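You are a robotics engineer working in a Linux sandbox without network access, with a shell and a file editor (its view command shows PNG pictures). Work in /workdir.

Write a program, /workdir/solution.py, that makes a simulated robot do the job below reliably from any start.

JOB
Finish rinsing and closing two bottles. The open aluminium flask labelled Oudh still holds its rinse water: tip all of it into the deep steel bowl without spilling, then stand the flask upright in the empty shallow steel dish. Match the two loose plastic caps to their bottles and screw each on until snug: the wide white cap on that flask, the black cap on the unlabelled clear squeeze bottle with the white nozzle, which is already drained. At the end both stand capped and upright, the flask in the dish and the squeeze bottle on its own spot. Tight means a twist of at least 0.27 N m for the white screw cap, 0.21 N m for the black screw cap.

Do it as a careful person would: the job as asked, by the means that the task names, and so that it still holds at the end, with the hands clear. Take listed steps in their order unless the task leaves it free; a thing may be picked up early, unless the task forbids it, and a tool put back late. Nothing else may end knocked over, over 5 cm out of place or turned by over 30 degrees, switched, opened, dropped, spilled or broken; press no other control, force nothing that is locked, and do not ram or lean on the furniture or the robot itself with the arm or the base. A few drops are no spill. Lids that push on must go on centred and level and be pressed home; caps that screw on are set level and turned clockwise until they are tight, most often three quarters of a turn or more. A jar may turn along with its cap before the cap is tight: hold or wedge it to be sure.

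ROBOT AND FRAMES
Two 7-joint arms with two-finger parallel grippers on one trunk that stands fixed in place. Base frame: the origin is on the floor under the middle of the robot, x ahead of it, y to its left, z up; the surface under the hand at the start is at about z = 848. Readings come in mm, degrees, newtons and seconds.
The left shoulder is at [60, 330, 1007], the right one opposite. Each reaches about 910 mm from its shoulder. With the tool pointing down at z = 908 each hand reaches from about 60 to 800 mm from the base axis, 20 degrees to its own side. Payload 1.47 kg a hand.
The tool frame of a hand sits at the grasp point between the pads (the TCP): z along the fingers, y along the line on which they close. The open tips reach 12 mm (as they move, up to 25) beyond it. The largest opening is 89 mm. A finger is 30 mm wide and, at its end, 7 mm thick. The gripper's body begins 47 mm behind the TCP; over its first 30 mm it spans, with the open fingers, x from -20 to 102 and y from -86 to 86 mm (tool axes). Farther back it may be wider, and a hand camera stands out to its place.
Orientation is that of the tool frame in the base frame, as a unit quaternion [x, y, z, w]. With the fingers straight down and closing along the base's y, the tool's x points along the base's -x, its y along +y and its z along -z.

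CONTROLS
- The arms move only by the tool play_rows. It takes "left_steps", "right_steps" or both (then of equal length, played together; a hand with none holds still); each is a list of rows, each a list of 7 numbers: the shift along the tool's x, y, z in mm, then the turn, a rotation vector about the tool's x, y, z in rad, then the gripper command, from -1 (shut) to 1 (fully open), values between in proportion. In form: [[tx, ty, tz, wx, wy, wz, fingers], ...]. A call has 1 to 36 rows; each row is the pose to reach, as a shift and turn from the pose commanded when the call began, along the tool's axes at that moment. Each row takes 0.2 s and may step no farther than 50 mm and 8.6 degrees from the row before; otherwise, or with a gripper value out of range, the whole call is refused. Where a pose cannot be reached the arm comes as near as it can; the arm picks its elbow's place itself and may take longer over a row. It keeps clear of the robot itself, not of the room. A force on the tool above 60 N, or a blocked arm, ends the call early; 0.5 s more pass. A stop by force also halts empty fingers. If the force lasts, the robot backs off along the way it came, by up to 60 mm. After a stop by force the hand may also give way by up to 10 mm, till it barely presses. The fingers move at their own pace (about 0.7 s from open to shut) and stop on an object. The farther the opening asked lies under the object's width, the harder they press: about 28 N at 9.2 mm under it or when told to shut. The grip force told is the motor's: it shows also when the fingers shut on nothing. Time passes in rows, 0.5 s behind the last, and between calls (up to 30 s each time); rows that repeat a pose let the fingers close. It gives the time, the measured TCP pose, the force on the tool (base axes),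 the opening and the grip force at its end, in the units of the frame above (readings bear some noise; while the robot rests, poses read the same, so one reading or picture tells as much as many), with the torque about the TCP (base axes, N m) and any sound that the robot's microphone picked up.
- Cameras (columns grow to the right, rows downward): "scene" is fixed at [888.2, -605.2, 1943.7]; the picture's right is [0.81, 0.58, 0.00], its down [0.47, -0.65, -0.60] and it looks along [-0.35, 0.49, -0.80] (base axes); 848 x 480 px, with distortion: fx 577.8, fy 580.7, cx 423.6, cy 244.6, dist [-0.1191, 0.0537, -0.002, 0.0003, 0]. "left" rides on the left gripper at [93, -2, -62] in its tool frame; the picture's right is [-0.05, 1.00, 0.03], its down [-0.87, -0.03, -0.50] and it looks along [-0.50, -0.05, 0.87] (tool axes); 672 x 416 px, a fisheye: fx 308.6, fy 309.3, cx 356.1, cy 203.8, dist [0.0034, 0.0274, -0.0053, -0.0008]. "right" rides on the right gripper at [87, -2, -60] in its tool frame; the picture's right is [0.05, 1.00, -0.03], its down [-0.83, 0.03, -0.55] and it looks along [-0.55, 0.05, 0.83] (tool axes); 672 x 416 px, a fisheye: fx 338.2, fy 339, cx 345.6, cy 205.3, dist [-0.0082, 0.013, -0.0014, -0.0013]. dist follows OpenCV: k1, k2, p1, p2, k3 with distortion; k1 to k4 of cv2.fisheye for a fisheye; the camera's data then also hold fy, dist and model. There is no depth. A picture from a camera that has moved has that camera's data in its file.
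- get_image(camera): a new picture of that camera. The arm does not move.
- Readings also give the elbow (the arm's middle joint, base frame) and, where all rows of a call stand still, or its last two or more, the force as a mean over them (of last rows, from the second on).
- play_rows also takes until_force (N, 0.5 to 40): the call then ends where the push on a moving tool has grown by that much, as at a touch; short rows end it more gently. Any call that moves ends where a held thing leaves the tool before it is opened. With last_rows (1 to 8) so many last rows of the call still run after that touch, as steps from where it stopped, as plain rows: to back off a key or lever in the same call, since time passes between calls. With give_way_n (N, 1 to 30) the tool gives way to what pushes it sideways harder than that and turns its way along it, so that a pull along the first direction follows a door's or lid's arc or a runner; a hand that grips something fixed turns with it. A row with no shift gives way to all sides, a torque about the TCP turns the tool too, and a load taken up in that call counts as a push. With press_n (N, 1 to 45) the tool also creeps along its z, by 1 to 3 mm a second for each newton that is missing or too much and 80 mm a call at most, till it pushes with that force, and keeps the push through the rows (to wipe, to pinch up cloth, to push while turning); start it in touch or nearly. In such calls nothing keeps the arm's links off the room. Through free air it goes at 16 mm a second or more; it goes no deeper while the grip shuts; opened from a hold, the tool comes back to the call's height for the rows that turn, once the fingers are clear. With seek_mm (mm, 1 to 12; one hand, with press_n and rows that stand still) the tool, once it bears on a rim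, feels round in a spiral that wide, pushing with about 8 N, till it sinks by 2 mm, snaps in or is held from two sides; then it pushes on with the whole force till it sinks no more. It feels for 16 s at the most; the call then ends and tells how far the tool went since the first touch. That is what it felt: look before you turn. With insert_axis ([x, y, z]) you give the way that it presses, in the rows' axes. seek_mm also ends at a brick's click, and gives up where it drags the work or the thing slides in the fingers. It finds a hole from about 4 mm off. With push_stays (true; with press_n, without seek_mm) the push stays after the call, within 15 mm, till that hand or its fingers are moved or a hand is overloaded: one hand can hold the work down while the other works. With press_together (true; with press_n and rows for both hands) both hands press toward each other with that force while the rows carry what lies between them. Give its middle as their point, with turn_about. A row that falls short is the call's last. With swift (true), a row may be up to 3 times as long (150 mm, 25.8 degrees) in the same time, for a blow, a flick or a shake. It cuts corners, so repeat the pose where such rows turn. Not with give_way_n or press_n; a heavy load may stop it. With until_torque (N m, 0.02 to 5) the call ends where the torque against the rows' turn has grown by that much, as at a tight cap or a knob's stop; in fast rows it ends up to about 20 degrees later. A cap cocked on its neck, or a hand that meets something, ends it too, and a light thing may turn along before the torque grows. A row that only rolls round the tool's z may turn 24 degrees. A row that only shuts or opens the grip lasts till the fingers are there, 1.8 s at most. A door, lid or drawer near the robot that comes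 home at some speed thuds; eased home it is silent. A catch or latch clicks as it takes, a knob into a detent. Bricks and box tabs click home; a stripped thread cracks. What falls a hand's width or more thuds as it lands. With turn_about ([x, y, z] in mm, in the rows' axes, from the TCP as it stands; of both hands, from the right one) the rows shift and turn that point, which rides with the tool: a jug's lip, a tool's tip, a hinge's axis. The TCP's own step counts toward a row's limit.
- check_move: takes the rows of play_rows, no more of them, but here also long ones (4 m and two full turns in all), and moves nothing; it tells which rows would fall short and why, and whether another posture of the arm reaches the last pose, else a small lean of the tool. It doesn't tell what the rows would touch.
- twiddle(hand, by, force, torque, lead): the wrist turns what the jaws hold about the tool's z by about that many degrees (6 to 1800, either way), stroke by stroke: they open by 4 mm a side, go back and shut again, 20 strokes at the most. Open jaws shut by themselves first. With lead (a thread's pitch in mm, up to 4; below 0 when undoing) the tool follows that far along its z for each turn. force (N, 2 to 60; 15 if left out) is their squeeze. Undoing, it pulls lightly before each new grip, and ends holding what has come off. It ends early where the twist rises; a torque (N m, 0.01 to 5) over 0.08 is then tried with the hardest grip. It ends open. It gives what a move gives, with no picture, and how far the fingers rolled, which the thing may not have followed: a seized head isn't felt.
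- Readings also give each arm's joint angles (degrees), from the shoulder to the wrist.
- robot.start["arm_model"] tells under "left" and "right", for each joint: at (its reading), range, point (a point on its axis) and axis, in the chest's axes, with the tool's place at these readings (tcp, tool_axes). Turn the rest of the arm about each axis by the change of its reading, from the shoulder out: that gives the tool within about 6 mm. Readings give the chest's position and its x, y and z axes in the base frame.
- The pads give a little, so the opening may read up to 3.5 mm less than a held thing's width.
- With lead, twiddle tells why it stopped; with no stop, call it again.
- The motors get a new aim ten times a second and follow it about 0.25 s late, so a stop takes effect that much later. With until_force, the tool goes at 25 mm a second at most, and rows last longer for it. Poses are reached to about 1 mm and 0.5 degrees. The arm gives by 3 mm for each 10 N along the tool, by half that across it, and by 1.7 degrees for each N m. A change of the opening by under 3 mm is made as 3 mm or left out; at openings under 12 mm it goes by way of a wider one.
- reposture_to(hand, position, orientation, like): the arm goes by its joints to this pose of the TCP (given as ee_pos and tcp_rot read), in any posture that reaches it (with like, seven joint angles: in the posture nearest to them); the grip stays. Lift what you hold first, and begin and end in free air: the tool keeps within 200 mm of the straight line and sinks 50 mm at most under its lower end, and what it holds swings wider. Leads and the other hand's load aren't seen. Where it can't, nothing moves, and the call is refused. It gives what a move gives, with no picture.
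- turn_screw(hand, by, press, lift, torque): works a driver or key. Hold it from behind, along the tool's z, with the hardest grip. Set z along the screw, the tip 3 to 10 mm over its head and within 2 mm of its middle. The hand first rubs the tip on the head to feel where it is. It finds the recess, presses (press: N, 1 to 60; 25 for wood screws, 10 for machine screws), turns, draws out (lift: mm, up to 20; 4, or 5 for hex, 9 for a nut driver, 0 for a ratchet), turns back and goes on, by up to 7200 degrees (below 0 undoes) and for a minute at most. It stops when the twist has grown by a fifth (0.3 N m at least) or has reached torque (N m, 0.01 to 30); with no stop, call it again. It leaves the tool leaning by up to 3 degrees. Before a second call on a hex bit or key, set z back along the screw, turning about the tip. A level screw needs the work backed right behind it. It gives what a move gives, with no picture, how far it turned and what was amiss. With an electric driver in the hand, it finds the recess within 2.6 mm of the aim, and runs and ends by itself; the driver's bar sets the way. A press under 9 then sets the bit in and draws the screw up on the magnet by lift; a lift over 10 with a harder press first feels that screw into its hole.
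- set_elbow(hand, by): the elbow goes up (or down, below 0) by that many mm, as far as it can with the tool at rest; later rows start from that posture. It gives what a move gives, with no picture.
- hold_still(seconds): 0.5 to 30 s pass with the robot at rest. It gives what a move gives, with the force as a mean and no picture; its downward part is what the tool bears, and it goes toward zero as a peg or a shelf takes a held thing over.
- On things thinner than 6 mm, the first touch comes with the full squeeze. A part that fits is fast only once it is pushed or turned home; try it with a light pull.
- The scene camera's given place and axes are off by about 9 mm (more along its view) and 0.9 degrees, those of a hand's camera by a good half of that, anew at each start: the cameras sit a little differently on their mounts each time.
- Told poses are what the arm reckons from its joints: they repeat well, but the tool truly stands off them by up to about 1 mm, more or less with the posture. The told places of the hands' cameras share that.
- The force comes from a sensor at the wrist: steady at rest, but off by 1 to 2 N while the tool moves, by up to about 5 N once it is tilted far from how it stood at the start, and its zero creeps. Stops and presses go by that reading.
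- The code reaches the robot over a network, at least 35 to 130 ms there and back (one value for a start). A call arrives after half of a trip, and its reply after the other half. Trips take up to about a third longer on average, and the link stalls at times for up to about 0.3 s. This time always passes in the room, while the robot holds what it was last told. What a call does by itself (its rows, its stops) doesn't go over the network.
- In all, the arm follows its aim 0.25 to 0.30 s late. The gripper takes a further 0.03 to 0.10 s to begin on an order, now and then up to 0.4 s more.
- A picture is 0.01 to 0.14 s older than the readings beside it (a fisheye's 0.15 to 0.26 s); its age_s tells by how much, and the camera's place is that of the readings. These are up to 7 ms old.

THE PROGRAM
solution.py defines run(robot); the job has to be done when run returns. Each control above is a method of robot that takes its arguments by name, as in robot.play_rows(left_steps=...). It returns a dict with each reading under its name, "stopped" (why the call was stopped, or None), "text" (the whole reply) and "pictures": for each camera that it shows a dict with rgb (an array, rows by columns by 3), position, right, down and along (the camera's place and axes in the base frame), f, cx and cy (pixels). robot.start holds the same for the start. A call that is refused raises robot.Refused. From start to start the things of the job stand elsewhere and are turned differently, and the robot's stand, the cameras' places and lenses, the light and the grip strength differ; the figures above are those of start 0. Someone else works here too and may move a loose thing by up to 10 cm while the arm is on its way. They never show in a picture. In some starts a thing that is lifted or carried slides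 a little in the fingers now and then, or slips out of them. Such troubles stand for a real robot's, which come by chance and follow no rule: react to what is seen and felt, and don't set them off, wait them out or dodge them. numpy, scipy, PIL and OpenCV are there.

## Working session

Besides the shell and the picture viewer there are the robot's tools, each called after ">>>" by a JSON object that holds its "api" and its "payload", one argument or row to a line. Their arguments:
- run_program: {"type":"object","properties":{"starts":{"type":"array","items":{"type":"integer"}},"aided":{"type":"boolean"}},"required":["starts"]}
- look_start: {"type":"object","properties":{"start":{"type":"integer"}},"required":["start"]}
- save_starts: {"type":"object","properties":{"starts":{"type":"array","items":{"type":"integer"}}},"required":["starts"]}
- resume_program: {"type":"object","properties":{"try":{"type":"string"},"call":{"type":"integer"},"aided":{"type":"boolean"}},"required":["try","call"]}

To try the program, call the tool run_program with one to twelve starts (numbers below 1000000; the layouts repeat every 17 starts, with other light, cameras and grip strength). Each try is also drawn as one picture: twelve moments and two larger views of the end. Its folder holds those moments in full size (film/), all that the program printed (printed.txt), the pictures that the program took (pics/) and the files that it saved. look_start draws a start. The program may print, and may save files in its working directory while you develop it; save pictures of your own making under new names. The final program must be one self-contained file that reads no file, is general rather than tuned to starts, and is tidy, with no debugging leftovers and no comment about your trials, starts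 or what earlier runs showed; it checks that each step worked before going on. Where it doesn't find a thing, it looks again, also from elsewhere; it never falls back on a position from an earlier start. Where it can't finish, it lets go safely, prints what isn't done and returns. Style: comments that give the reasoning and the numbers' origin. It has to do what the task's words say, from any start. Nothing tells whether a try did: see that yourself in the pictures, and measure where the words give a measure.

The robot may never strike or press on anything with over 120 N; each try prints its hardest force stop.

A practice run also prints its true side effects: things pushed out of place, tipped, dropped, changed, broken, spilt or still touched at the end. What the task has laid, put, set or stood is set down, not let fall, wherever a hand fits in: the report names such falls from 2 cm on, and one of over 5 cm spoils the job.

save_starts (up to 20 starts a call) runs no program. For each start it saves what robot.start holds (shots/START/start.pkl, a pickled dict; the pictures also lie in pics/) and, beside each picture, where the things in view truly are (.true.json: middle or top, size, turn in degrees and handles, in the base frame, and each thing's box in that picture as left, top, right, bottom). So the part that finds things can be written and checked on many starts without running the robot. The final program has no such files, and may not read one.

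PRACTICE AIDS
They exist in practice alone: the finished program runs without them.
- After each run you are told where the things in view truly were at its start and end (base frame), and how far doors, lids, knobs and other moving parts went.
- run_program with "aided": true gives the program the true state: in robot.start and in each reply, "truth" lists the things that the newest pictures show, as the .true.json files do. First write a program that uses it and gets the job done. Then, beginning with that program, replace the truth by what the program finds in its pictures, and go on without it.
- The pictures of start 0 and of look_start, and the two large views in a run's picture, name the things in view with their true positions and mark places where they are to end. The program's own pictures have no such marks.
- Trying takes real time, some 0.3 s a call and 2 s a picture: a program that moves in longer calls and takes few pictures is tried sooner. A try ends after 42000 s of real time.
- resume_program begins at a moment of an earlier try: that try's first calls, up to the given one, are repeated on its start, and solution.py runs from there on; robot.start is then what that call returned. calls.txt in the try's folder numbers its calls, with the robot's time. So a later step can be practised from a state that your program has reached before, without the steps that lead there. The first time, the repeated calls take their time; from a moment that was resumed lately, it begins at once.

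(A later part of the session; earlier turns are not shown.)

```bash
cd /workdir && ls src dev && wc -l src/* && cat src/p7_rig.py
```

```text
dev:
a1.py
a2.py
a3.py
a4.py
a5.py
a6.py
a7.py
a8.py
a9.py
arr.py
b1.py
b2.py
bk.pkl
build.sh
c1.py
c2.py
c3.py
cal0.pkl
cal1.pkl
cal11.pkl
cal13.pkl
cal2.pkl
cal3.pkl
cal4.pkl
cal7.pkl
com.py
dbg.py
e1.py
e10.py
e2.py
e3.py
e4.py
e5.py
e6.py
e7.py
e8.py
e9.py
fake.py
found0.pkl
found1.pkl
found11.pkl
found13.pkl
found2.pkl
found3.pkl
found4.pkl
found7.pkl
geo.py
glass.pkl
held.py
heldset.pkl
heldset.py
hs.py
kin.py
lg.sh
lib0.py
m.png
m2.png
mont.py
moved.py
off.py
own.py
pre.py
room0.pkl
room1.pkl
room11.pkl
room13.pkl
room2.pkl
room3.pkl
room4.pkl
room7.pkl
seeks.py
src_ctx4
src_ctx5
src_ctx6
st.py
st2.py
stage.py
sub.py
t.py
tr.sh
tw.sh
upr.pkl
vol0.npy
vol11.npy
vol2.npy
vol4.npy

src:
p1_head.py
p2_cam.py
p3_room.py
p4_find.py
p5_arm.py
p6_plan.py
p7_rig.py
p8_job.py
   89 src/p1_head.py
  205 src/p2_cam.py
  101 src/p3_room.py
  192 src/p4_find.py
   93 src/p5_arm.py
  414 src/p6_plan.py
  151 src/p7_rig.py
  501 src/p8_job.py
 1746 total


class Trouble(Exception):
    """Something is not as planned: the hands are cleared, and the step is planned anew."""


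PARKED = {hand: pose_at((300, 400 * SIDE[hand], 1150), 0, 0) for hand in HANDS}

# Speeds as millimetres and degrees a row.
BRISK, CAREFUL, POURING, FEELING = (30, 7), (14, 4), (10, 2.2), (1.5, 1)


class Rig:
    """The robot's controls in terms of poses; every move is checked against the readings."""

    def __init__(self, robot):
        self.robot, self.state = robot, robot.start
        self.arms = {hand: Arm(robot.start, hand) for hand in HANDS}
        self.mounts = dict.fromkeys(HANDS, np.zeros(6))
        self.openings = dict.fromkeys(HANDS, OPEN)
        self.poses = dict.fromkeys(HANDS)
        # Rows count from the TCP and axes last commanded, which a contact may leave some millimetres off the readings.
        self.aims = {hand: self.tool(hand)[:2] for hand in HANDS}
        self.held = dict.fromkeys(HANDS)

    def call(self, control, **arguments):
        try:
            reply = getattr(self.robot, control)(**arguments)
        except self.robot.Refused as refusal:
            raise Trouble(f"{control} was refused: {refusal}") from None
        if "left_ee_pos" in reply:
            self.state = reply
        return reply

    def reading(self, hand, name):
        return np.array(self.state[f"{hand}_{name}"], float)

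    def joints(self, hand):
        return np.radians(self.reading(hand, "joint angles"))

    def tool(self, hand):
        axes = Rotation.from_quat(self.reading(hand, "tcp_rot")).as_matrix()
        return self.reading(hand, "ee_pos"), axes, float(self.reading(hand, "finger_gap"))

    def body(self, hand):
        middles, radii = self.arms[hand].balls(self.joints(hand)[None], hand_balls(self.tool(hand)[2]))
        return middles[0], radii

    def view(self, hand):
        # A picture is up to 0.26 s older than the readings, so the arm has to be at rest for that long.
        self.call("hold_still", seconds=0.5)
        picture = self.call("get_image", camera=hand)["pictures"][hand]
        return View(picture, hand, self.tool(hand), self.mounts[hand], self.body(OTHER[hand]))

    def steps(self, hand, rows, openings=None):
        """The argument for these shifts and turns, with the fingers at these openings or as they were last told."""
        openings = np.full(len(rows), self.openings[hand]) if openings is None else openings
        return {f"{hand}_steps": np.c_[rows, np.clip(2 * openings / OPEN - 1, -1, 1)].tolist()}

    def rows_to(self, hand, poses):
        tcp, axes = self.aims[hand]
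        return np.hstack([(poses[:, :3] - tcp) @ axes, Rotation.from_matrix(axes.T @ tool_axes(poses)).as_rotvec()])

    def rests(self, hand, poses):
        """How far the hand is from each of these poses; a hundredth of a radian counts as a millimetre."""
        tcp, axes, _ = self.tool(hand)
        return np.hypot(np.linalg.norm(poses[:, :3] - tcp, axis=1), 100 * Rotation.from_matrix(axes.T @ tool_axes(poses)).magnitude())

    def adopt(self, hand, pose):
        """Take the readings for the hand's aim and pose, with this pose's pitch and tilt."""
        tcp, axes, _ = self.tool(hand)
        pose = np.r_[tcp, pose[3:]]
        self.poses[hand] = turned(pose, Rotation.from_matrix(axes @ tool_axes(pose).T).as_rotvec(degrees=True)[2])
        self.aims[hand] = tcp, axes

    def play(self, hand, poses, **options):
        """Play one row for each pose, make sure that the load is still there, and tell why they were stopped, if they were."""
        stopped = self.call("play_rows", **self.steps(hand, self.rows_to(hand, poses)), **options)["stopped"]
        tcp, _, gap = self.tool(hand)
        rests = self.rests(hand, poses)
        if stopped or rests[-1] > 8 or "seek_mm" in options:
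            self.adopt(hand, poses[rests.argmin()])
        else:
            pose = np.r_[poses[-1, :2], tcp[2] if "press_n" in options else poses[-1, 2], poses[-1, 3:]]
            self.poses[hand], self.aims[hand] = pose, (pose[:3].copy(), tool_axes(pose))
        name = self.held[hand]
        if name and abs(gap - KINDS[name].width) > 3:
            self.held[hand] = None
            raise Trouble(f"the {hand} hand does not hold the {name}: its opening reads {gap:.0f} mm")
        return stopped

    def squeezes(self, hand):
        return self.tool(hand)[2] > self.openings[hand] + 5

    def grip(self, hand, name):
        # 13 mm under a bottle's width give the full squeeze, yet the jaws cannot run up its shoulder and tip it.
        self.openings[hand], self.held[hand] = KINDS[name].width - 13 if name in CAP_OF else 0, name
        self.play(hand, np.tile(self.poses[hand], (3, 1)))

    def open(self, hand, opening):
        if self.squeezes(hand):
            # Pads that spring open from a hard grip can fling a light thing aside, so the squeeze is eased off first.
            self.call("play_rows", **self.steps(hand, np.zeros((6, 6)), self.tool(hand)[2] + np.repeat([-4, 0, 4], 2)))
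        self.openings[hand], self.held[hand] = opening, None
        self.play(hand, np.tile(self.poses[hand], (3, 1)))

    def can_reach(self, hand, poses):
        return "fall short" not in self.call("check_move", **self.steps(hand, self.rows_to(hand, poses)))["text"]

    def move(self, hand, poses, speed, **options):
        """Go through these poses, easing in and out. With a force to feel for, tell whether it was met."""
        poses = np.vstack([self.poses[hand], poses])
        fine = np.vstack([poses[0]] + [between(a, b, 10) for a, b in zip(poses, poses[1:])])
        attitudes = Rotation.from_matrix(tool_axes(fine))
        lengths = np.maximum(np.linalg.norm(np.diff(fine[:, :3], axis=0), axis=1) / speed[0],
                             np.degrees((attitudes[1:] * attitudes[:-1].inv()).magnitude()) / speed[1])
        marks = np.r_[0, np.cumsum(lengths + 1e-6)]
        # A call takes 36 rows, and easing adds two.
        calls = math.ceil(marks[-1] / 34)
        count = math.ceil(marks[-1] / calls) + 2
        progress = np.cumsum(np.minimum.reduce([np.arange(1, count + 1), np.arange(count, 0, -1), np.full(count, 3)]))
        for number in range(calls):
            at = (number + progress / progress[-1]) * marks[-1] / calls
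            part = np.stack([np.interp(at, marks, column) for column in fine.T], 1)
            stopped = self.play(hand, part, **options)
            if stopped and options:
                return True
            if stopped or self.rests(hand, part)[-1] > 7:
                raise Trouble(f"the {hand} hand did not arrive: {stopped or 'it fell short'}")
        return False

    def travel(self, hand, pose, joints=None):
        """Go by the joints from one pose at travel height to another."""
        if joints is None:
            postures = self.arms[hand].postures(pose[None])[0]
            joints = postures[np.argmin(self.arms[hand].strain(postures) + np.abs(postures[:, 4]))]
        orientation = Rotation.from_matrix(tool_axes(pose)).as_quat()
        reply = self.call("reposture_to", hand=hand, position=pose[:3].tolist(), orientation=orientation.tolist(),
                          like=np.degrees(joints).tolist())
        if reply["stopped"] or self.rests(hand, pose[None])[0] > 7:
            tcp, axes, _ = self.tool(hand)
            toward, tilt, swing = Rotation.from_matrix(axes * (1, -1, -1)).as_euler("ZYZ", degrees=True)
            self.poses[hand], self.aims[hand] = pose_at(tcp, toward + swing, 0, tilt, swing), (tcp, axes)
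            raise Trouble(f"the {hand} arm did not arrive: {reply['stopped'] or 'it fell short'}")
        self.poses[hand], self.aims[hand] = pose.copy(), (pose[:3].copy(), tool_axes(pose))

    def park(self, hand):
        if np.linalg.norm(self.reading(hand, "ee_pos") - PARKED[hand][:3]) > 5:
            self.travel(hand, PARKED[hand])
        if self.openings[hand] != OPEN:
            self.open(hand, OPEN)
```

```bash
cd /workdir && cat src/p8_job.py
```

```text
# The left hand's looks over the work area (x, y, z, azimuth, pitch); the right hand's are their mirror images.
SURVEY = ((430, 170, 1060, -90, 20), (380, 60, 1060, 0, 35), (520, 120, 1080, -20, 65), (730, 90, 1060, -25, 40),
          (600, 80, 1060, 60, 20), (640, 230, 1060, -80, 45), (720, 390, 1060, -10, 15), (470, 440, 1080, -25, 50))


class Job:
    """What is known of the things, how far the job has come, and its steps."""

    def __init__(self, robot):
        self.rig = Rig(robot)
        self.terrain, self.surveys, self.misses = None, 0, dict.fromkeys(KINDS, 0)
        self.feet = {}  # where each thing stands, or last stood; a cap that is on its bottle has none
        self.fallen = {}  # for each thing that lies on its side, where its top points
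        self.upturned = set()  # the caps that stand open end up
        self.offsets = {}  # for each hand, as in Way
        self.emptied = self.dished = False
        self.screwed = {}  # for each bottle that has its cap on, the degrees by which that was turned
        self.tight = set()
        self.spot, self.bottle_turn = None, 0  # where the squeeze bottle was first gripped, and its turn since

    def planner(self):
        bodies = {hand: self.rig.body(hand) for hand in HANDS}
        return Planner(self.rig.arms, self.terrain, dict(self.feet), bodies, dict(self.fallen), self.bottle_turn)

    def here(self, hand):
        """The way that begins where the hand is."""
        return Way(hand, self.rig.poses[hand], self.rig.joints(hand), offset=self.offsets.get(hand))

    @staticmethod
    def best(ways, purpose):
        if not ways:
            raise Trouble(f"there is no free way to {purpose}")
        return ways[0]

    def guise(self, name):
        return f"capped {name}" if name in self.screwed else name

    def home(self, bottle):
        if bottle == "flask":
            return self.feet["dish"] + DISH_FLOOR * UP
        return self.feet[bottle] if self.spot is None else self.spot

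    def at_home(self, bottle):
        # The dish's floor leaves the flask 12 mm of play.
        return bottle in self.feet.keys() - self.fallen and np.linalg.norm(self.feet[bottle] - self.home(bottle)) < 9

    def survey(self):
        """Look over the whole work area with both hands, and find everything anew."""
        rig = self.rig
        # Further surveys look from other places, and from higher up, since the flask may then stand on the block.
        change = (-20, 0, 30, 8 * (-1) ** self.surveys, 0) if self.surveys else 0
        self.surveys += 1
        views = [rig.view(hand) for hand in HANDS]
        rig.park("right")
        for hand in HANDS:
            for x, y, z, azimuth, pitch in np.add(SURVEY, change):
                rig.travel(hand, pose_at((x, SIDE[hand] * y, z), SIDE[hand] * azimuth, pitch))
                views.append(rig.view(hand))
            rig.park(hand)
        rig.mounts, cloth_z, misfit = calibrate(views)
        # Views that are well calibrated agree to 0.3 mm.
        if misfit > 1.5:
            raise Trouble("the pictures do not agree with each other")
        room, feet = Room(views, cloth_z), {}
        # A cap that four surveys have missed is given up, so that the rest can still be done.
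        loose = [cap for bottle, cap in CAP_OF.items() if bottle not in self.screwed and self.misses[cap] < 4]
        for name in ["dish", "bowl", *CAP_OF, *loose]:
            feet[name] = self.find(name, views, room, feet)
        mark_glassware(views, room)
        self.feet, self.terrain = feet, Terrain(room, feet, self.fallen)

    def find(self, name, views, room, found):
        """A thing's foot, wherever in both arms' reach it stands."""
        # The clear bottle may leave no trace in the height map.
        likely = room.table if name == "bottle" else ndimage.binary_dilation(room.rises > 0, iterations=6)
        cells = room.grid.at(room.ground)[room.block | likely]
        cells = cells[cells[:, 0] > 230]
        for vessel in found.keys() & {"dish", "bowl"}:
            cells[apart(cells, found[vessel]) < 35, 2] += DISH_FLOOR
        # The other dishes and the stock bottles to the sides look much like things of the job. Once they are on the
        # map, the search can go on between them, where a dropped thing may have rolled.
        cells = cells[self.terrain.clutter(cells + 0.7 * KINDS[name].tiers[-1][1] * UP) > 3 if self.terrain
                      else np.abs(cells[:, 1]) < 450]

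        def merit(candidate):
            foot, clearness = candidate
            if name in self.feet:
                return clearness - apart(foot, self.feet[name]) / 2000
            return clearness - (speckle(views, foot) if name == "dish" else 0)

        foot, clearness = max(search(views, EDGES[self.guise(name)], cells), key=merit)
        # A thing that is there shows with 0.5 to 0.9, anything else in reach with 0.35 at the most.
        standing, outlines = clearness > 0.42, LYING_EDGES.get(self.guise(name))
        if name in CAP_OF.values() or name in CAP_OF and not standing:
            # A cap on its side also fits as a standing one, only less well.
            places = cells[apart(cells, foot) < 14] if standing else cells[::3]
            place, top, lying = search_lying(views, outlines, KINDS[name], places)
            if lying > (refine(views, outlines, foot)[1] + 0.03 if standing else 0.38):
                self.fallen[name] = top
                return place
        if not standing:
            self.misses[name] += 1
            raise Trouble(f"the {name} is not to be seen anywhere")
        self.fallen.pop(name, None)
        return foot

    def has_moved(self, name, view, tolerance=0):
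        """Look for a thing where it was. If it is farther off than the tolerance, its place is put right."""
        around = self.feet[name] + Grid(3, (-120, -120), (121, 121)).at(0).reshape(-1, 3)
        if name in self.fallen:
            near, top = around[apart(around, self.feet[name]) < 25], self.fallen[name]
            foot, _, clearness = search_lying([view], LYING_EDGES[self.guise(name)], KINDS[name], near, [bearing(top)])
            # A view along the thing tells well how far it has rolled, but not how far off it is.
            foot = foot - top * ((foot - self.feet[name]) @ top)
        else:
            foot, clearness = refine([view], EDGES[self.guise(name)], self.feet[name])
            if clearness < 0.45 or apart(foot, self.feet[name]) > 4:
                elsewhere, there = search([view], EDGES[self.guise(name)], around)[0]
                if there > max(clearness + 0.1, 0.4):
                    foot, clearness = elsewhere, there
        if clearness < 0.28:
            raise Trouble(f"the {name} is not to be seen near where it was")
        moved = apart(foot, self.feet[name]) > tolerance
        if moved:
            self.feet[name] = foot
        return moved

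    def has_slid(self, hand):
        """Look at the held thing. If it has slid in the fingers, pose and offset are made to tell how it now sits."""
        rig, way, view = self.rig, self.here(hand), self.rig.view(hand)
        edges, up = HELD_EDGES[self.guise(rig.held[hand])], load_axes(way.pose)[:, 2]
        foot, lean, clearness = slide_seen(view, edges, way.foot(), up)
        pose = way.pose.copy()
        pose[[PITCH, TILT]] -= lean
        known, seen = np.array([way.foot(), foot]) + edges[:, 2].max() * np.array([up, load_axes(pose)[:, 2]]) - view.place
        ratio = seen @ known / (known @ known)
        # The fit of the top itself scatters by up to 3.5 mm across the line of sight, and by a tenth of it along.
        slid = clearness > 0.42 and math.hypot(np.linalg.norm(seen - ratio * known) / 3.5, (ratio - 1) / 0.1) > 1
        if slid:
            rig.poses[hand], self.offsets[hand] = pose, (foot - pose[:3]) @ load_axes(pose)
            # After a slide of half a pad's width, the grip is no longer to be trusted.
            if np.linalg.norm(seen - known) > 15:
                raise Trouble(f"the {rig.held[hand]} has slid far in the fingers")
        return slid

    def post_lookout(self, names, way=None):
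        """Have a hand look at these things, from where it is out of the other's way. Tells which hand."""
        planner, hands = self.planner(), HANDS
        if way:
            planner = planner.beside(way.hand, np.vstack([joints[::-3] for _, _, joints in way.legs]), OPEN)
            hands = [OTHER[way.hand]]
        rims = [self.feet[name] + radius * heading(np.arange(0, 360, 45)) + top * UP
                for name in names for radius, top in KINDS[name].tiers[:1]]
        lookout = self.best(planner.lookouts(hands, np.vstack(rims)), f"look at the {names[0]}")
        self.rig.travel(lookout.hand, lookout.pose, lookout.joints)
        return lookout.hand

    def approach(self, way, name):
        rig, hand = self.rig, way.hand
        rig.travel(hand, way.leg("approach")[-1], way.postures("approach")[-1])
        rig.open(hand, opening_for(name))
        rig.move(hand, close_view(way.leg("grip")[0]), BRISK)

    def take(self, way, name, clearance=3):
        """Go down to a thing, look at it once more, and grip it: a cap with the fingertips that far over the ground."""
        rig, hand, grip, foot = self.rig, way.hand, way.leg("grip")[0], self.feet[name]
        self.approach(way, name)
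        view = rig.view(hand)
        self.has_moved(name, view)
        target = shifted(grip, self.feet[name] - foot)
        if apart(target, grip) > 10:
            raise Trouble(f"the {name} stands {apart(target, grip):.0f} mm from where it was")
        if grip[PITCH] == 0 and is_upturned(view, KINDS[name], self.feet[name]) != (name in self.upturned):
            self.upturned ^= {name}
            raise Trouble(f"the {name} is the other way up")
        if name == "bottle":
            self.spot = self.home(name)
        if name in CAP_OF:
            if rig.move(hand, target, CAREFUL, until_force=6):
                raise Trouble(f"the fingers met something on their way round the {name}")
        else:
            # The fingertips feel for the ground, so that they get as much of the low cap as they can.
            rig.move(hand, shifted(target, 30 * UP), CAREFUL)
            if not self.touch_down(hand, target, 7) or rig.poses[hand][2] > target[2] + 7:
                raise Trouble(f"the fingers did not come down beside the {name}")
            rig.move(hand, shifted(rig.poses[hand], clearance * UP), CAREFUL)
        rig.grip(hand, name)
        # The jaws centre the thing between them.
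        self.offsets[hand] = (self.feet[name] - rig.reading(hand, "ee_pos")) @ load_axes(grip) * (1, 0, 1)

    def touch_down(self, hand, target, margin):
        """Go down to a pose, slowly from this far above it, and up to 15 mm beyond. Tells whether something was felt."""
        return (self.rig.move(hand, shifted(target, margin * UP), CAREFUL, until_force=5)
                or self.rig.move(hand, shifted(target, -15 * UP), FEELING, until_force=3))

    def carry(self, hand, plan, watched=None):
        """Take the held thing over its goal; the way is planned anew when it slides or the watched goal is moved."""
        rig, name = self.rig, self.rig.held[hand]
        for _ in range(8):
            way = self.best(plan(self.planner(), [self.here(hand)]), f"carry the {name}")
            rig.move(hand, way.leg("lift"), CAREFUL)
            if self.has_slid(hand):
                continue
            rig.move(hand, way.leg("cross"), CAREFUL)
            if name == "bottle":
                self.bottle_turn += rig.poses[hand][AZIMUTH] - way.leg("lift")[-1, AZIMUTH]
            if not self.has_slid(hand) and not (watched and self.has_moved(watched, rig.view(OTHER[hand]), 7)):
                return way
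        raise Trouble(f"the {name} does not keep still in the fingers")

    def let_go(self, hand, name):
        """Open the hand, take it off the thing, and see that the thing stands."""
        rig = self.rig
        ways = self.planner().leave([self.here(hand)], name)
        rig.open(hand, opening_for(name))
        rig.move(hand, close_view(rig.poses[hand]), CAREFUL)
        self.has_moved(name, rig.view(hand))
        rig.move(hand, self.best(ways, f"leave the {name}").pose, BRISK)

    def put(self, hand, foot=None):
        """Carry the held thing to a foot, or else into the dish, and let go when it is felt to stand there."""
        name = self.rig.held[hand]

        def goal():
            return self.home("flask") if foot is None else foot

        for _ in range(3):
            self.carry(hand, lambda planner, ways: planner.place(ways, name, goal()), "dish" if foot is None else None)
            # A touch at the wrong height means a slide, or the dish's rim, which stands 13 mm over its floor.
            if self.touch_down(hand, self.here(hand).holding_at(goal()), 25) and abs((self.here(hand).foot() - goal())[2]) < 7:
                self.feet[name] = goal()
                self.let_go(hand, name)
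                return
        raise Trouble(f"the {name} does not come to stand")

    def park(self):
        for hand in HANDS:
            self.rig.park(hand)

    def shift(self, name, foot=None):
        """Stand a thing on another foot, or else in the dish."""
        way = self.best(self.planner().shift(name, self.home("flask") if foot is None else foot), f"move the {name}")
        if foot is None:
            self.post_lookout(["dish"], way)
        self.take(way, name)
        self.put(way.hand, foot)
        self.park()

    def stand_up(self, name):
        """Stand a fallen thing up, or at least lay it where that can be done."""
        rig, planner = self.rig, self.planner()
        choices = [(way, spot) for spot in planner.free_spots(name, 3) for way in planner.righting(name, spot)]
        way, spot = self.best(sorted(choices, key=lambda choice: choice[0].cost), f"stand the {name} up")
        self.take(way, name)
        rig.move(way.hand, way.leg("lift"), CAREFUL)
        rig.move(way.hand, way.leg("cross"), CAREFUL)
        if not self.touch_down(way.hand, way.leg("lower")[-1], 25):
            raise Trouble(f"the {name} does not come to rest")
        rig.open(way.hand, opening_for(name))
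        rig.move(way.hand, way.leg("leave"), CAREFUL)
        self.park()

    def turn_over(self, cap):
        """Turn an upturned cap over: one hand takes it by its rim, and the other takes it from there by its top."""
        rig, kind, planner = self.rig, KINDS[cap], self.planner()
        way = self.best(planner.grips(HANDS, cap, [0]), f"take the {cap}")
        giver, taker = way.hand, OTHER[way.hand]
        choices = [(down, spot) for spot in planner.free_spots(cap, 3) for down in planner.moved(cap, spot).grips([taker], cap, [0])]
        down, spot = self.best(choices, f"put the {cap} down")
        # The hands meet in free air, pointing at each other; the fingertips of each stay 1.5 mm short of the cap's middle.
        reach = fingertip(kind.width) + 1.5

        def facing(hand, back):
            return pose_at((450, SIDE[hand] * (reach + back), self.terrain.travel_z), -90 * SIDE[hand], 90)

        self.take(way, cap, kind.middle + 1.5)
        self.rise(giver)
        for hand in (giver, taker):
            rig.travel(hand, facing(hand, 80))
        for hand in (giver, taker):
            rig.move(hand, facing(hand, 0), CAREFUL)
        rig.grip(taker, cap)
        rig.open(giver, OPEN)
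        self.offsets[taker] = -(reach + kind.middle) * UP
        self.upturned.remove(cap)
        rig.move(giver, facing(giver, 80), CAREFUL)
        rig.park(giver)
        rig.travel(taker, down.leg("approach")[-1], down.postures("approach")[-1])
        self.put(taker, spot)
        self.park()

    def bring_home(self, bottle):
        for _ in range(3):
            if not self.at_home(bottle):
                self.shift(bottle, None if bottle == "flask" else self.home(bottle))
        if not self.at_home(bottle):
            raise Trouble(f"the {bottle} stands off its place")

    def pour(self, hand):
        """Tip the held flask out over the bowl and set it upright again. Tells whether it was tipped far enough."""
        rig = self.rig
        way = self.carry(hand, lambda planner, ways: planner.place(planner.pour(ways), "flask", self.home("flask")), "bowl")
        tip = np.vstack([rig.poses[hand], way.leg("tip")])
        if not rig.can_reach(hand, tip[1:]):
            raise Trouble("the arm cannot tip the flask that way")
        try:
            rig.move(hand, tip[1:5], CAREFUL)
            rig.move(hand, tip[5:], POURING)
            rig.call("hold_still", seconds=4)
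        finally:
            rig.move(hand, tip[rig.rests(hand, tip).argmin()::-1], CAREFUL)
        self.has_slid(hand)
        # The tilt has 15 degrees to spare, which a slide in the fingers may have used up.
        return abs(rig.poses[hand][TILT] - tip[0, TILT]) < 12

    def empty_flask(self):
        planner = self.planner()
        ways = planner.place(planner.pour(planner.grips(HANDS, "flask", SIDE_PITCHES)), "flask", self.home("flask"))
        way = self.best(ways, "empty the flask")
        lookout = self.post_lookout(["bowl", "dish"], way)
        self.take(way, "flask")
        if self.has_moved("bowl", self.rig.view(lookout), 10):
            raise Trouble("the bowl has been moved")
        self.emptied = self.pour(way.hand) or self.pour(way.hand)
        if not self.emptied:
            raise Trouble("the flask keeps turning in the fingers")
        self.put(way.hand)
        self.park()

    def seat_cap(self, hand, bottle):
        """Set the held cap on the neck and feel it down to where the thread begins."""
        rig, seat = self.rig, self.feet[bottle] + KINDS[bottle].seat * UP
        for _ in range(3):
            self.carry(hand, lambda planner, ways: planner.screw(ways, bottle))
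            if not self.touch_down(hand, self.here(hand).holding_at(seat), 28):
                continue
            # A plain push comes first, since feeling round with a cap that has slipped on would drag the bottle.
            for rows, seek in ((8, {}), (2, {"seek_mm": 4}), (2, {"seek_mm": 4}), (2, {"seek_mm": 7})):
                # A cap that rests on the lip or on the nozzle's shoulder is 7 mm or more too high.
                if self.here(hand).foot()[2] > seat[2] + 4:
                    rig.play(hand, np.tile(rig.poses[hand], (rows, 1)), press_n=8, **seek)
            if abs(self.here(hand).foot()[2] - seat[2]) <= 4:
                self.feet[bottle] = np.r_[self.here(hand).foot()[:2], self.feet[bottle][2]]
                self.screwed[bottle] = 0
                del self.feet[CAP_OF[bottle]]
                return
            # Only in free air does the hand show where the seeking has left its aim.
            rig.play(hand, between(rig.poses[hand], shifted(rig.poses[hand], 20 * UP), 5))
            rig.adopt(hand, rig.poses[hand])
        raise Trouble(f"the cap does not go onto the {bottle}")

    def twist(self, hand):
        return float(self.rig.call("hold_still", seconds=0.5)[f"{hand}_ft_torque"][2])

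    def wring(self, hand, zero, goal):
        """Turn on in small steps, reading the twist at rest, until it reaches the goal. Tells the highest reading."""
        twists = [0]
        while len(twists) <= 6 and twists[-1] < goal:
            # Both arms and their pads together give by 3 degrees for each N m.
            self.rig.play(hand, np.tile(turned(self.rig.poses[hand], -3 * (goal + 0.1 - twists[-1])), (2, 1)))
            twists.append(self.twist(hand) - zero)
        return max(twists)

    def tighten(self, hand, bottle):
        """Screw a cap on, stroke by stroke, until it stands more than the twist asked."""
        rig, cap = self.rig, CAP_OF[bottle]
        width, tight = KINDS[cap].width, KINDS[cap].tight
        first = pose_at(self.feet[bottle] + (KINDS[bottle].seat + fingertip(width)) * UP, rig.poses[hand][AZIMUTH], 0)
        firm = 0
        for _ in range(18):
            rig.open(hand, width + 10)
            rig.move(hand, first, BRISK)
            zero, unloaded = self.twist(hand), rig.reading(hand, "wrist_force")
            rig.grip(hand, cap)
            # Jaws that close off the cap's axis are pulled toward it; both arms together give by 0.5 mm a newton.
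            first[:2] += 0.5 * (rig.reading(hand, "wrist_force") - unloaded)[:2].clip(-4, 4)
            # A light push makes the thread catch; from then on it draws the cap down by 0.7 mm a stroke.
            push = {"press_n": 4} if self.screwed[bottle] < 120 else {}
            stopped = rig.move(hand, shifted(turned(first, -STROKE), -0.7 * UP), CAREFUL, until_torque=1.15 * tight, **push)
            twist = self.wring(hand, zero, 1.6 * tight) if stopped else self.twist(hand) - zero
            stroke = first[AZIMUTH] - rig.poses[hand][AZIMUTH]
            if twist > tight and self.screwed[bottle] + stroke < 180:
                # No thread is that short: the cap sits cocked, and turning it back lets it drop into place.
                rig.move(hand, first, CAREFUL)
                continue
            self.screwed[bottle] += stroke
            # Pads that grip badly slip on the cap soon after it is tight; then three readings have to agree.
            firm += twist > 1.15 * tight
            if twist >= 1.6 * tight or firm == 3:
                print(f"The {cap} is tight: {twist:.2f} N m after {self.screwed[bottle]:.0f} degrees.")
                self.tight.add(bottle)
                return
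        raise Trouble(f"the {cap} does not get tight")

    def close(self, bottle):
        """Screw a bottle's cap on while the other hand holds it, if need be at a place that both hands reach."""
        rig, cap = self.rig, CAP_OF[bottle]
        for name, foot in self.planner().arrangement(bottle).items():
            self.shift(name, foot)
        _, hold, fetch = self.planner().closing_here(bottle)
        if not hold:
            raise Trouble(f"there is no place where both hands can close the {bottle}")
        self.take(hold, bottle)
        self.feet[bottle] = self.here(hold.hand).foot()
        hand = fetch.hand
        if bottle in self.screwed:
            self.approach(fetch, cap)
        else:
            self.take(fetch, cap)
            self.seat_cap(hand, bottle)
        self.tighten(hand, bottle)
        rig.open(hand, KINDS[cap].width + 10)
        way = self.best(self.planner().with_cap(bottle).leave([self.here(hand)], cap), f"leave the {cap}")
        rig.move(hand, way.leg("leave"), BRISK)
        rig.park(hand)
        self.let_go(hold.hand, bottle)
        self.park()

    def inspect(self, bottle):
        hand = self.post_lookout([bottle])
        moved = self.has_moved(bottle, self.rig.view(hand), 10)
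        self.park()
        if moved:
            raise Trouble(f"the {bottle} no longer stands in its place")

    def work(self):
        """Do, in the task's order, whatever is still to do."""
        if not self.emptied:
            self.empty_flask()
        if not self.dished:
            self.bring_home("flask")
            self.dished = True
        for bottle, cap in CAP_OF.items():
            if cap in self.upturned & self.feet.keys():
                self.turn_over(cap)
            if bottle not in self.tight and (cap in self.feet or bottle in self.screwed):
                self.close(bottle)
            self.bring_home(bottle)
        for bottle in CAP_OF:
            self.inspect(bottle)

    def undone(self):
        return (["the flask is not emptied"] * (not self.emptied)
                + [f"the {CAP_OF[bottle]} is not tight on the {bottle}" for bottle in CAP_OF if bottle not in self.tight]
                + [f"the {bottle} is not in its place" for bottle in CAP_OF if not self.at_home(bottle)])

    def put_aside(self, hand):
        """Stand a thing that has been carried off its place where it stood before, or on a free spot."""
        name = self.rig.held[hand]
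        if name in self.feet and apart(self.rig.poses[hand], self.feet[name]) > 15:
            planner = self.planner()
            spots = [foot for foot in [self.feet[name], *planner.free_spots(name, 3)] if planner.place([self.here(hand)], name, foot)]
            self.put(hand, self.best(spots, f"put the {name} down"))

    def unload(self, hand):
        """Open fingers that were gripping; if they still hold something, only when it rests on what is under it."""
        rig = self.rig
        rig.held[hand] = None
        if rig.squeezes(hand):
            with contextlib.suppress(Trouble):
                drop = rig.poses[hand][2] - self.terrain.room.table_z
                rig.move(hand, shifted(rig.poses[hand], -drop * UP), FEELING, until_force=3)
        if rig.openings[hand] < OPEN / 2:
            rig.open(hand, min(rig.tool(hand)[2] + 24, OPEN))

    def rise(self, hand):
        """Take the empty hand straight up off the things, then on to travel height, where the arm reaches less far."""
        rig, pose = self.rig, self.rig.poses[hand]
        if self.terrain and pose[2] < self.terrain.travel_z - 20:
            height, inward = self.terrain.travel_z - pose[2], heading(bearing(rig.arms[hand].shoulder - pose[:3]))
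            back = np.clip(apart(rig.arms[hand].shoulder, pose) - 600, 0, 150)
            rig.move(hand, [shifted(pose, min(height, 130) * UP), shifted(pose, height * UP + back * inward)], CAREFUL)

    def clear_hands(self):
        """Put down what is held and park both arms, the higher hand first."""
        rig = self.rig
        for hand in sorted(HANDS, key=lambda hand: -rig.reading(hand, "ee_pos")[2]):
            for step in (self.put_aside, self.unload, self.rise, rig.park):
                with contextlib.suppress(Trouble):
                    step(hand)


def run(robot):
    job, unchecked = Job(robot), ["the bottles were not seen to stand in their places at the end"]
    for _ in range(12):
        try:
            job.survey()
            if job.fallen:
                job.stand_up(next(iter(job.fallen)))
                continue
            job.work()
            unchecked = []
            break
        except Exception as trouble:
            # Pictures on which a fit breaks down are met like any other trouble: by looking again.
            print(f"Trouble: {trouble}.")
            job.clear_hands()
    undone = job.undone() or unchecked
    print(f"Not done: {'; '.join(undone)}." if undone else "Done: the flask is emptied, and both bottles stand capped in their places.")
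```

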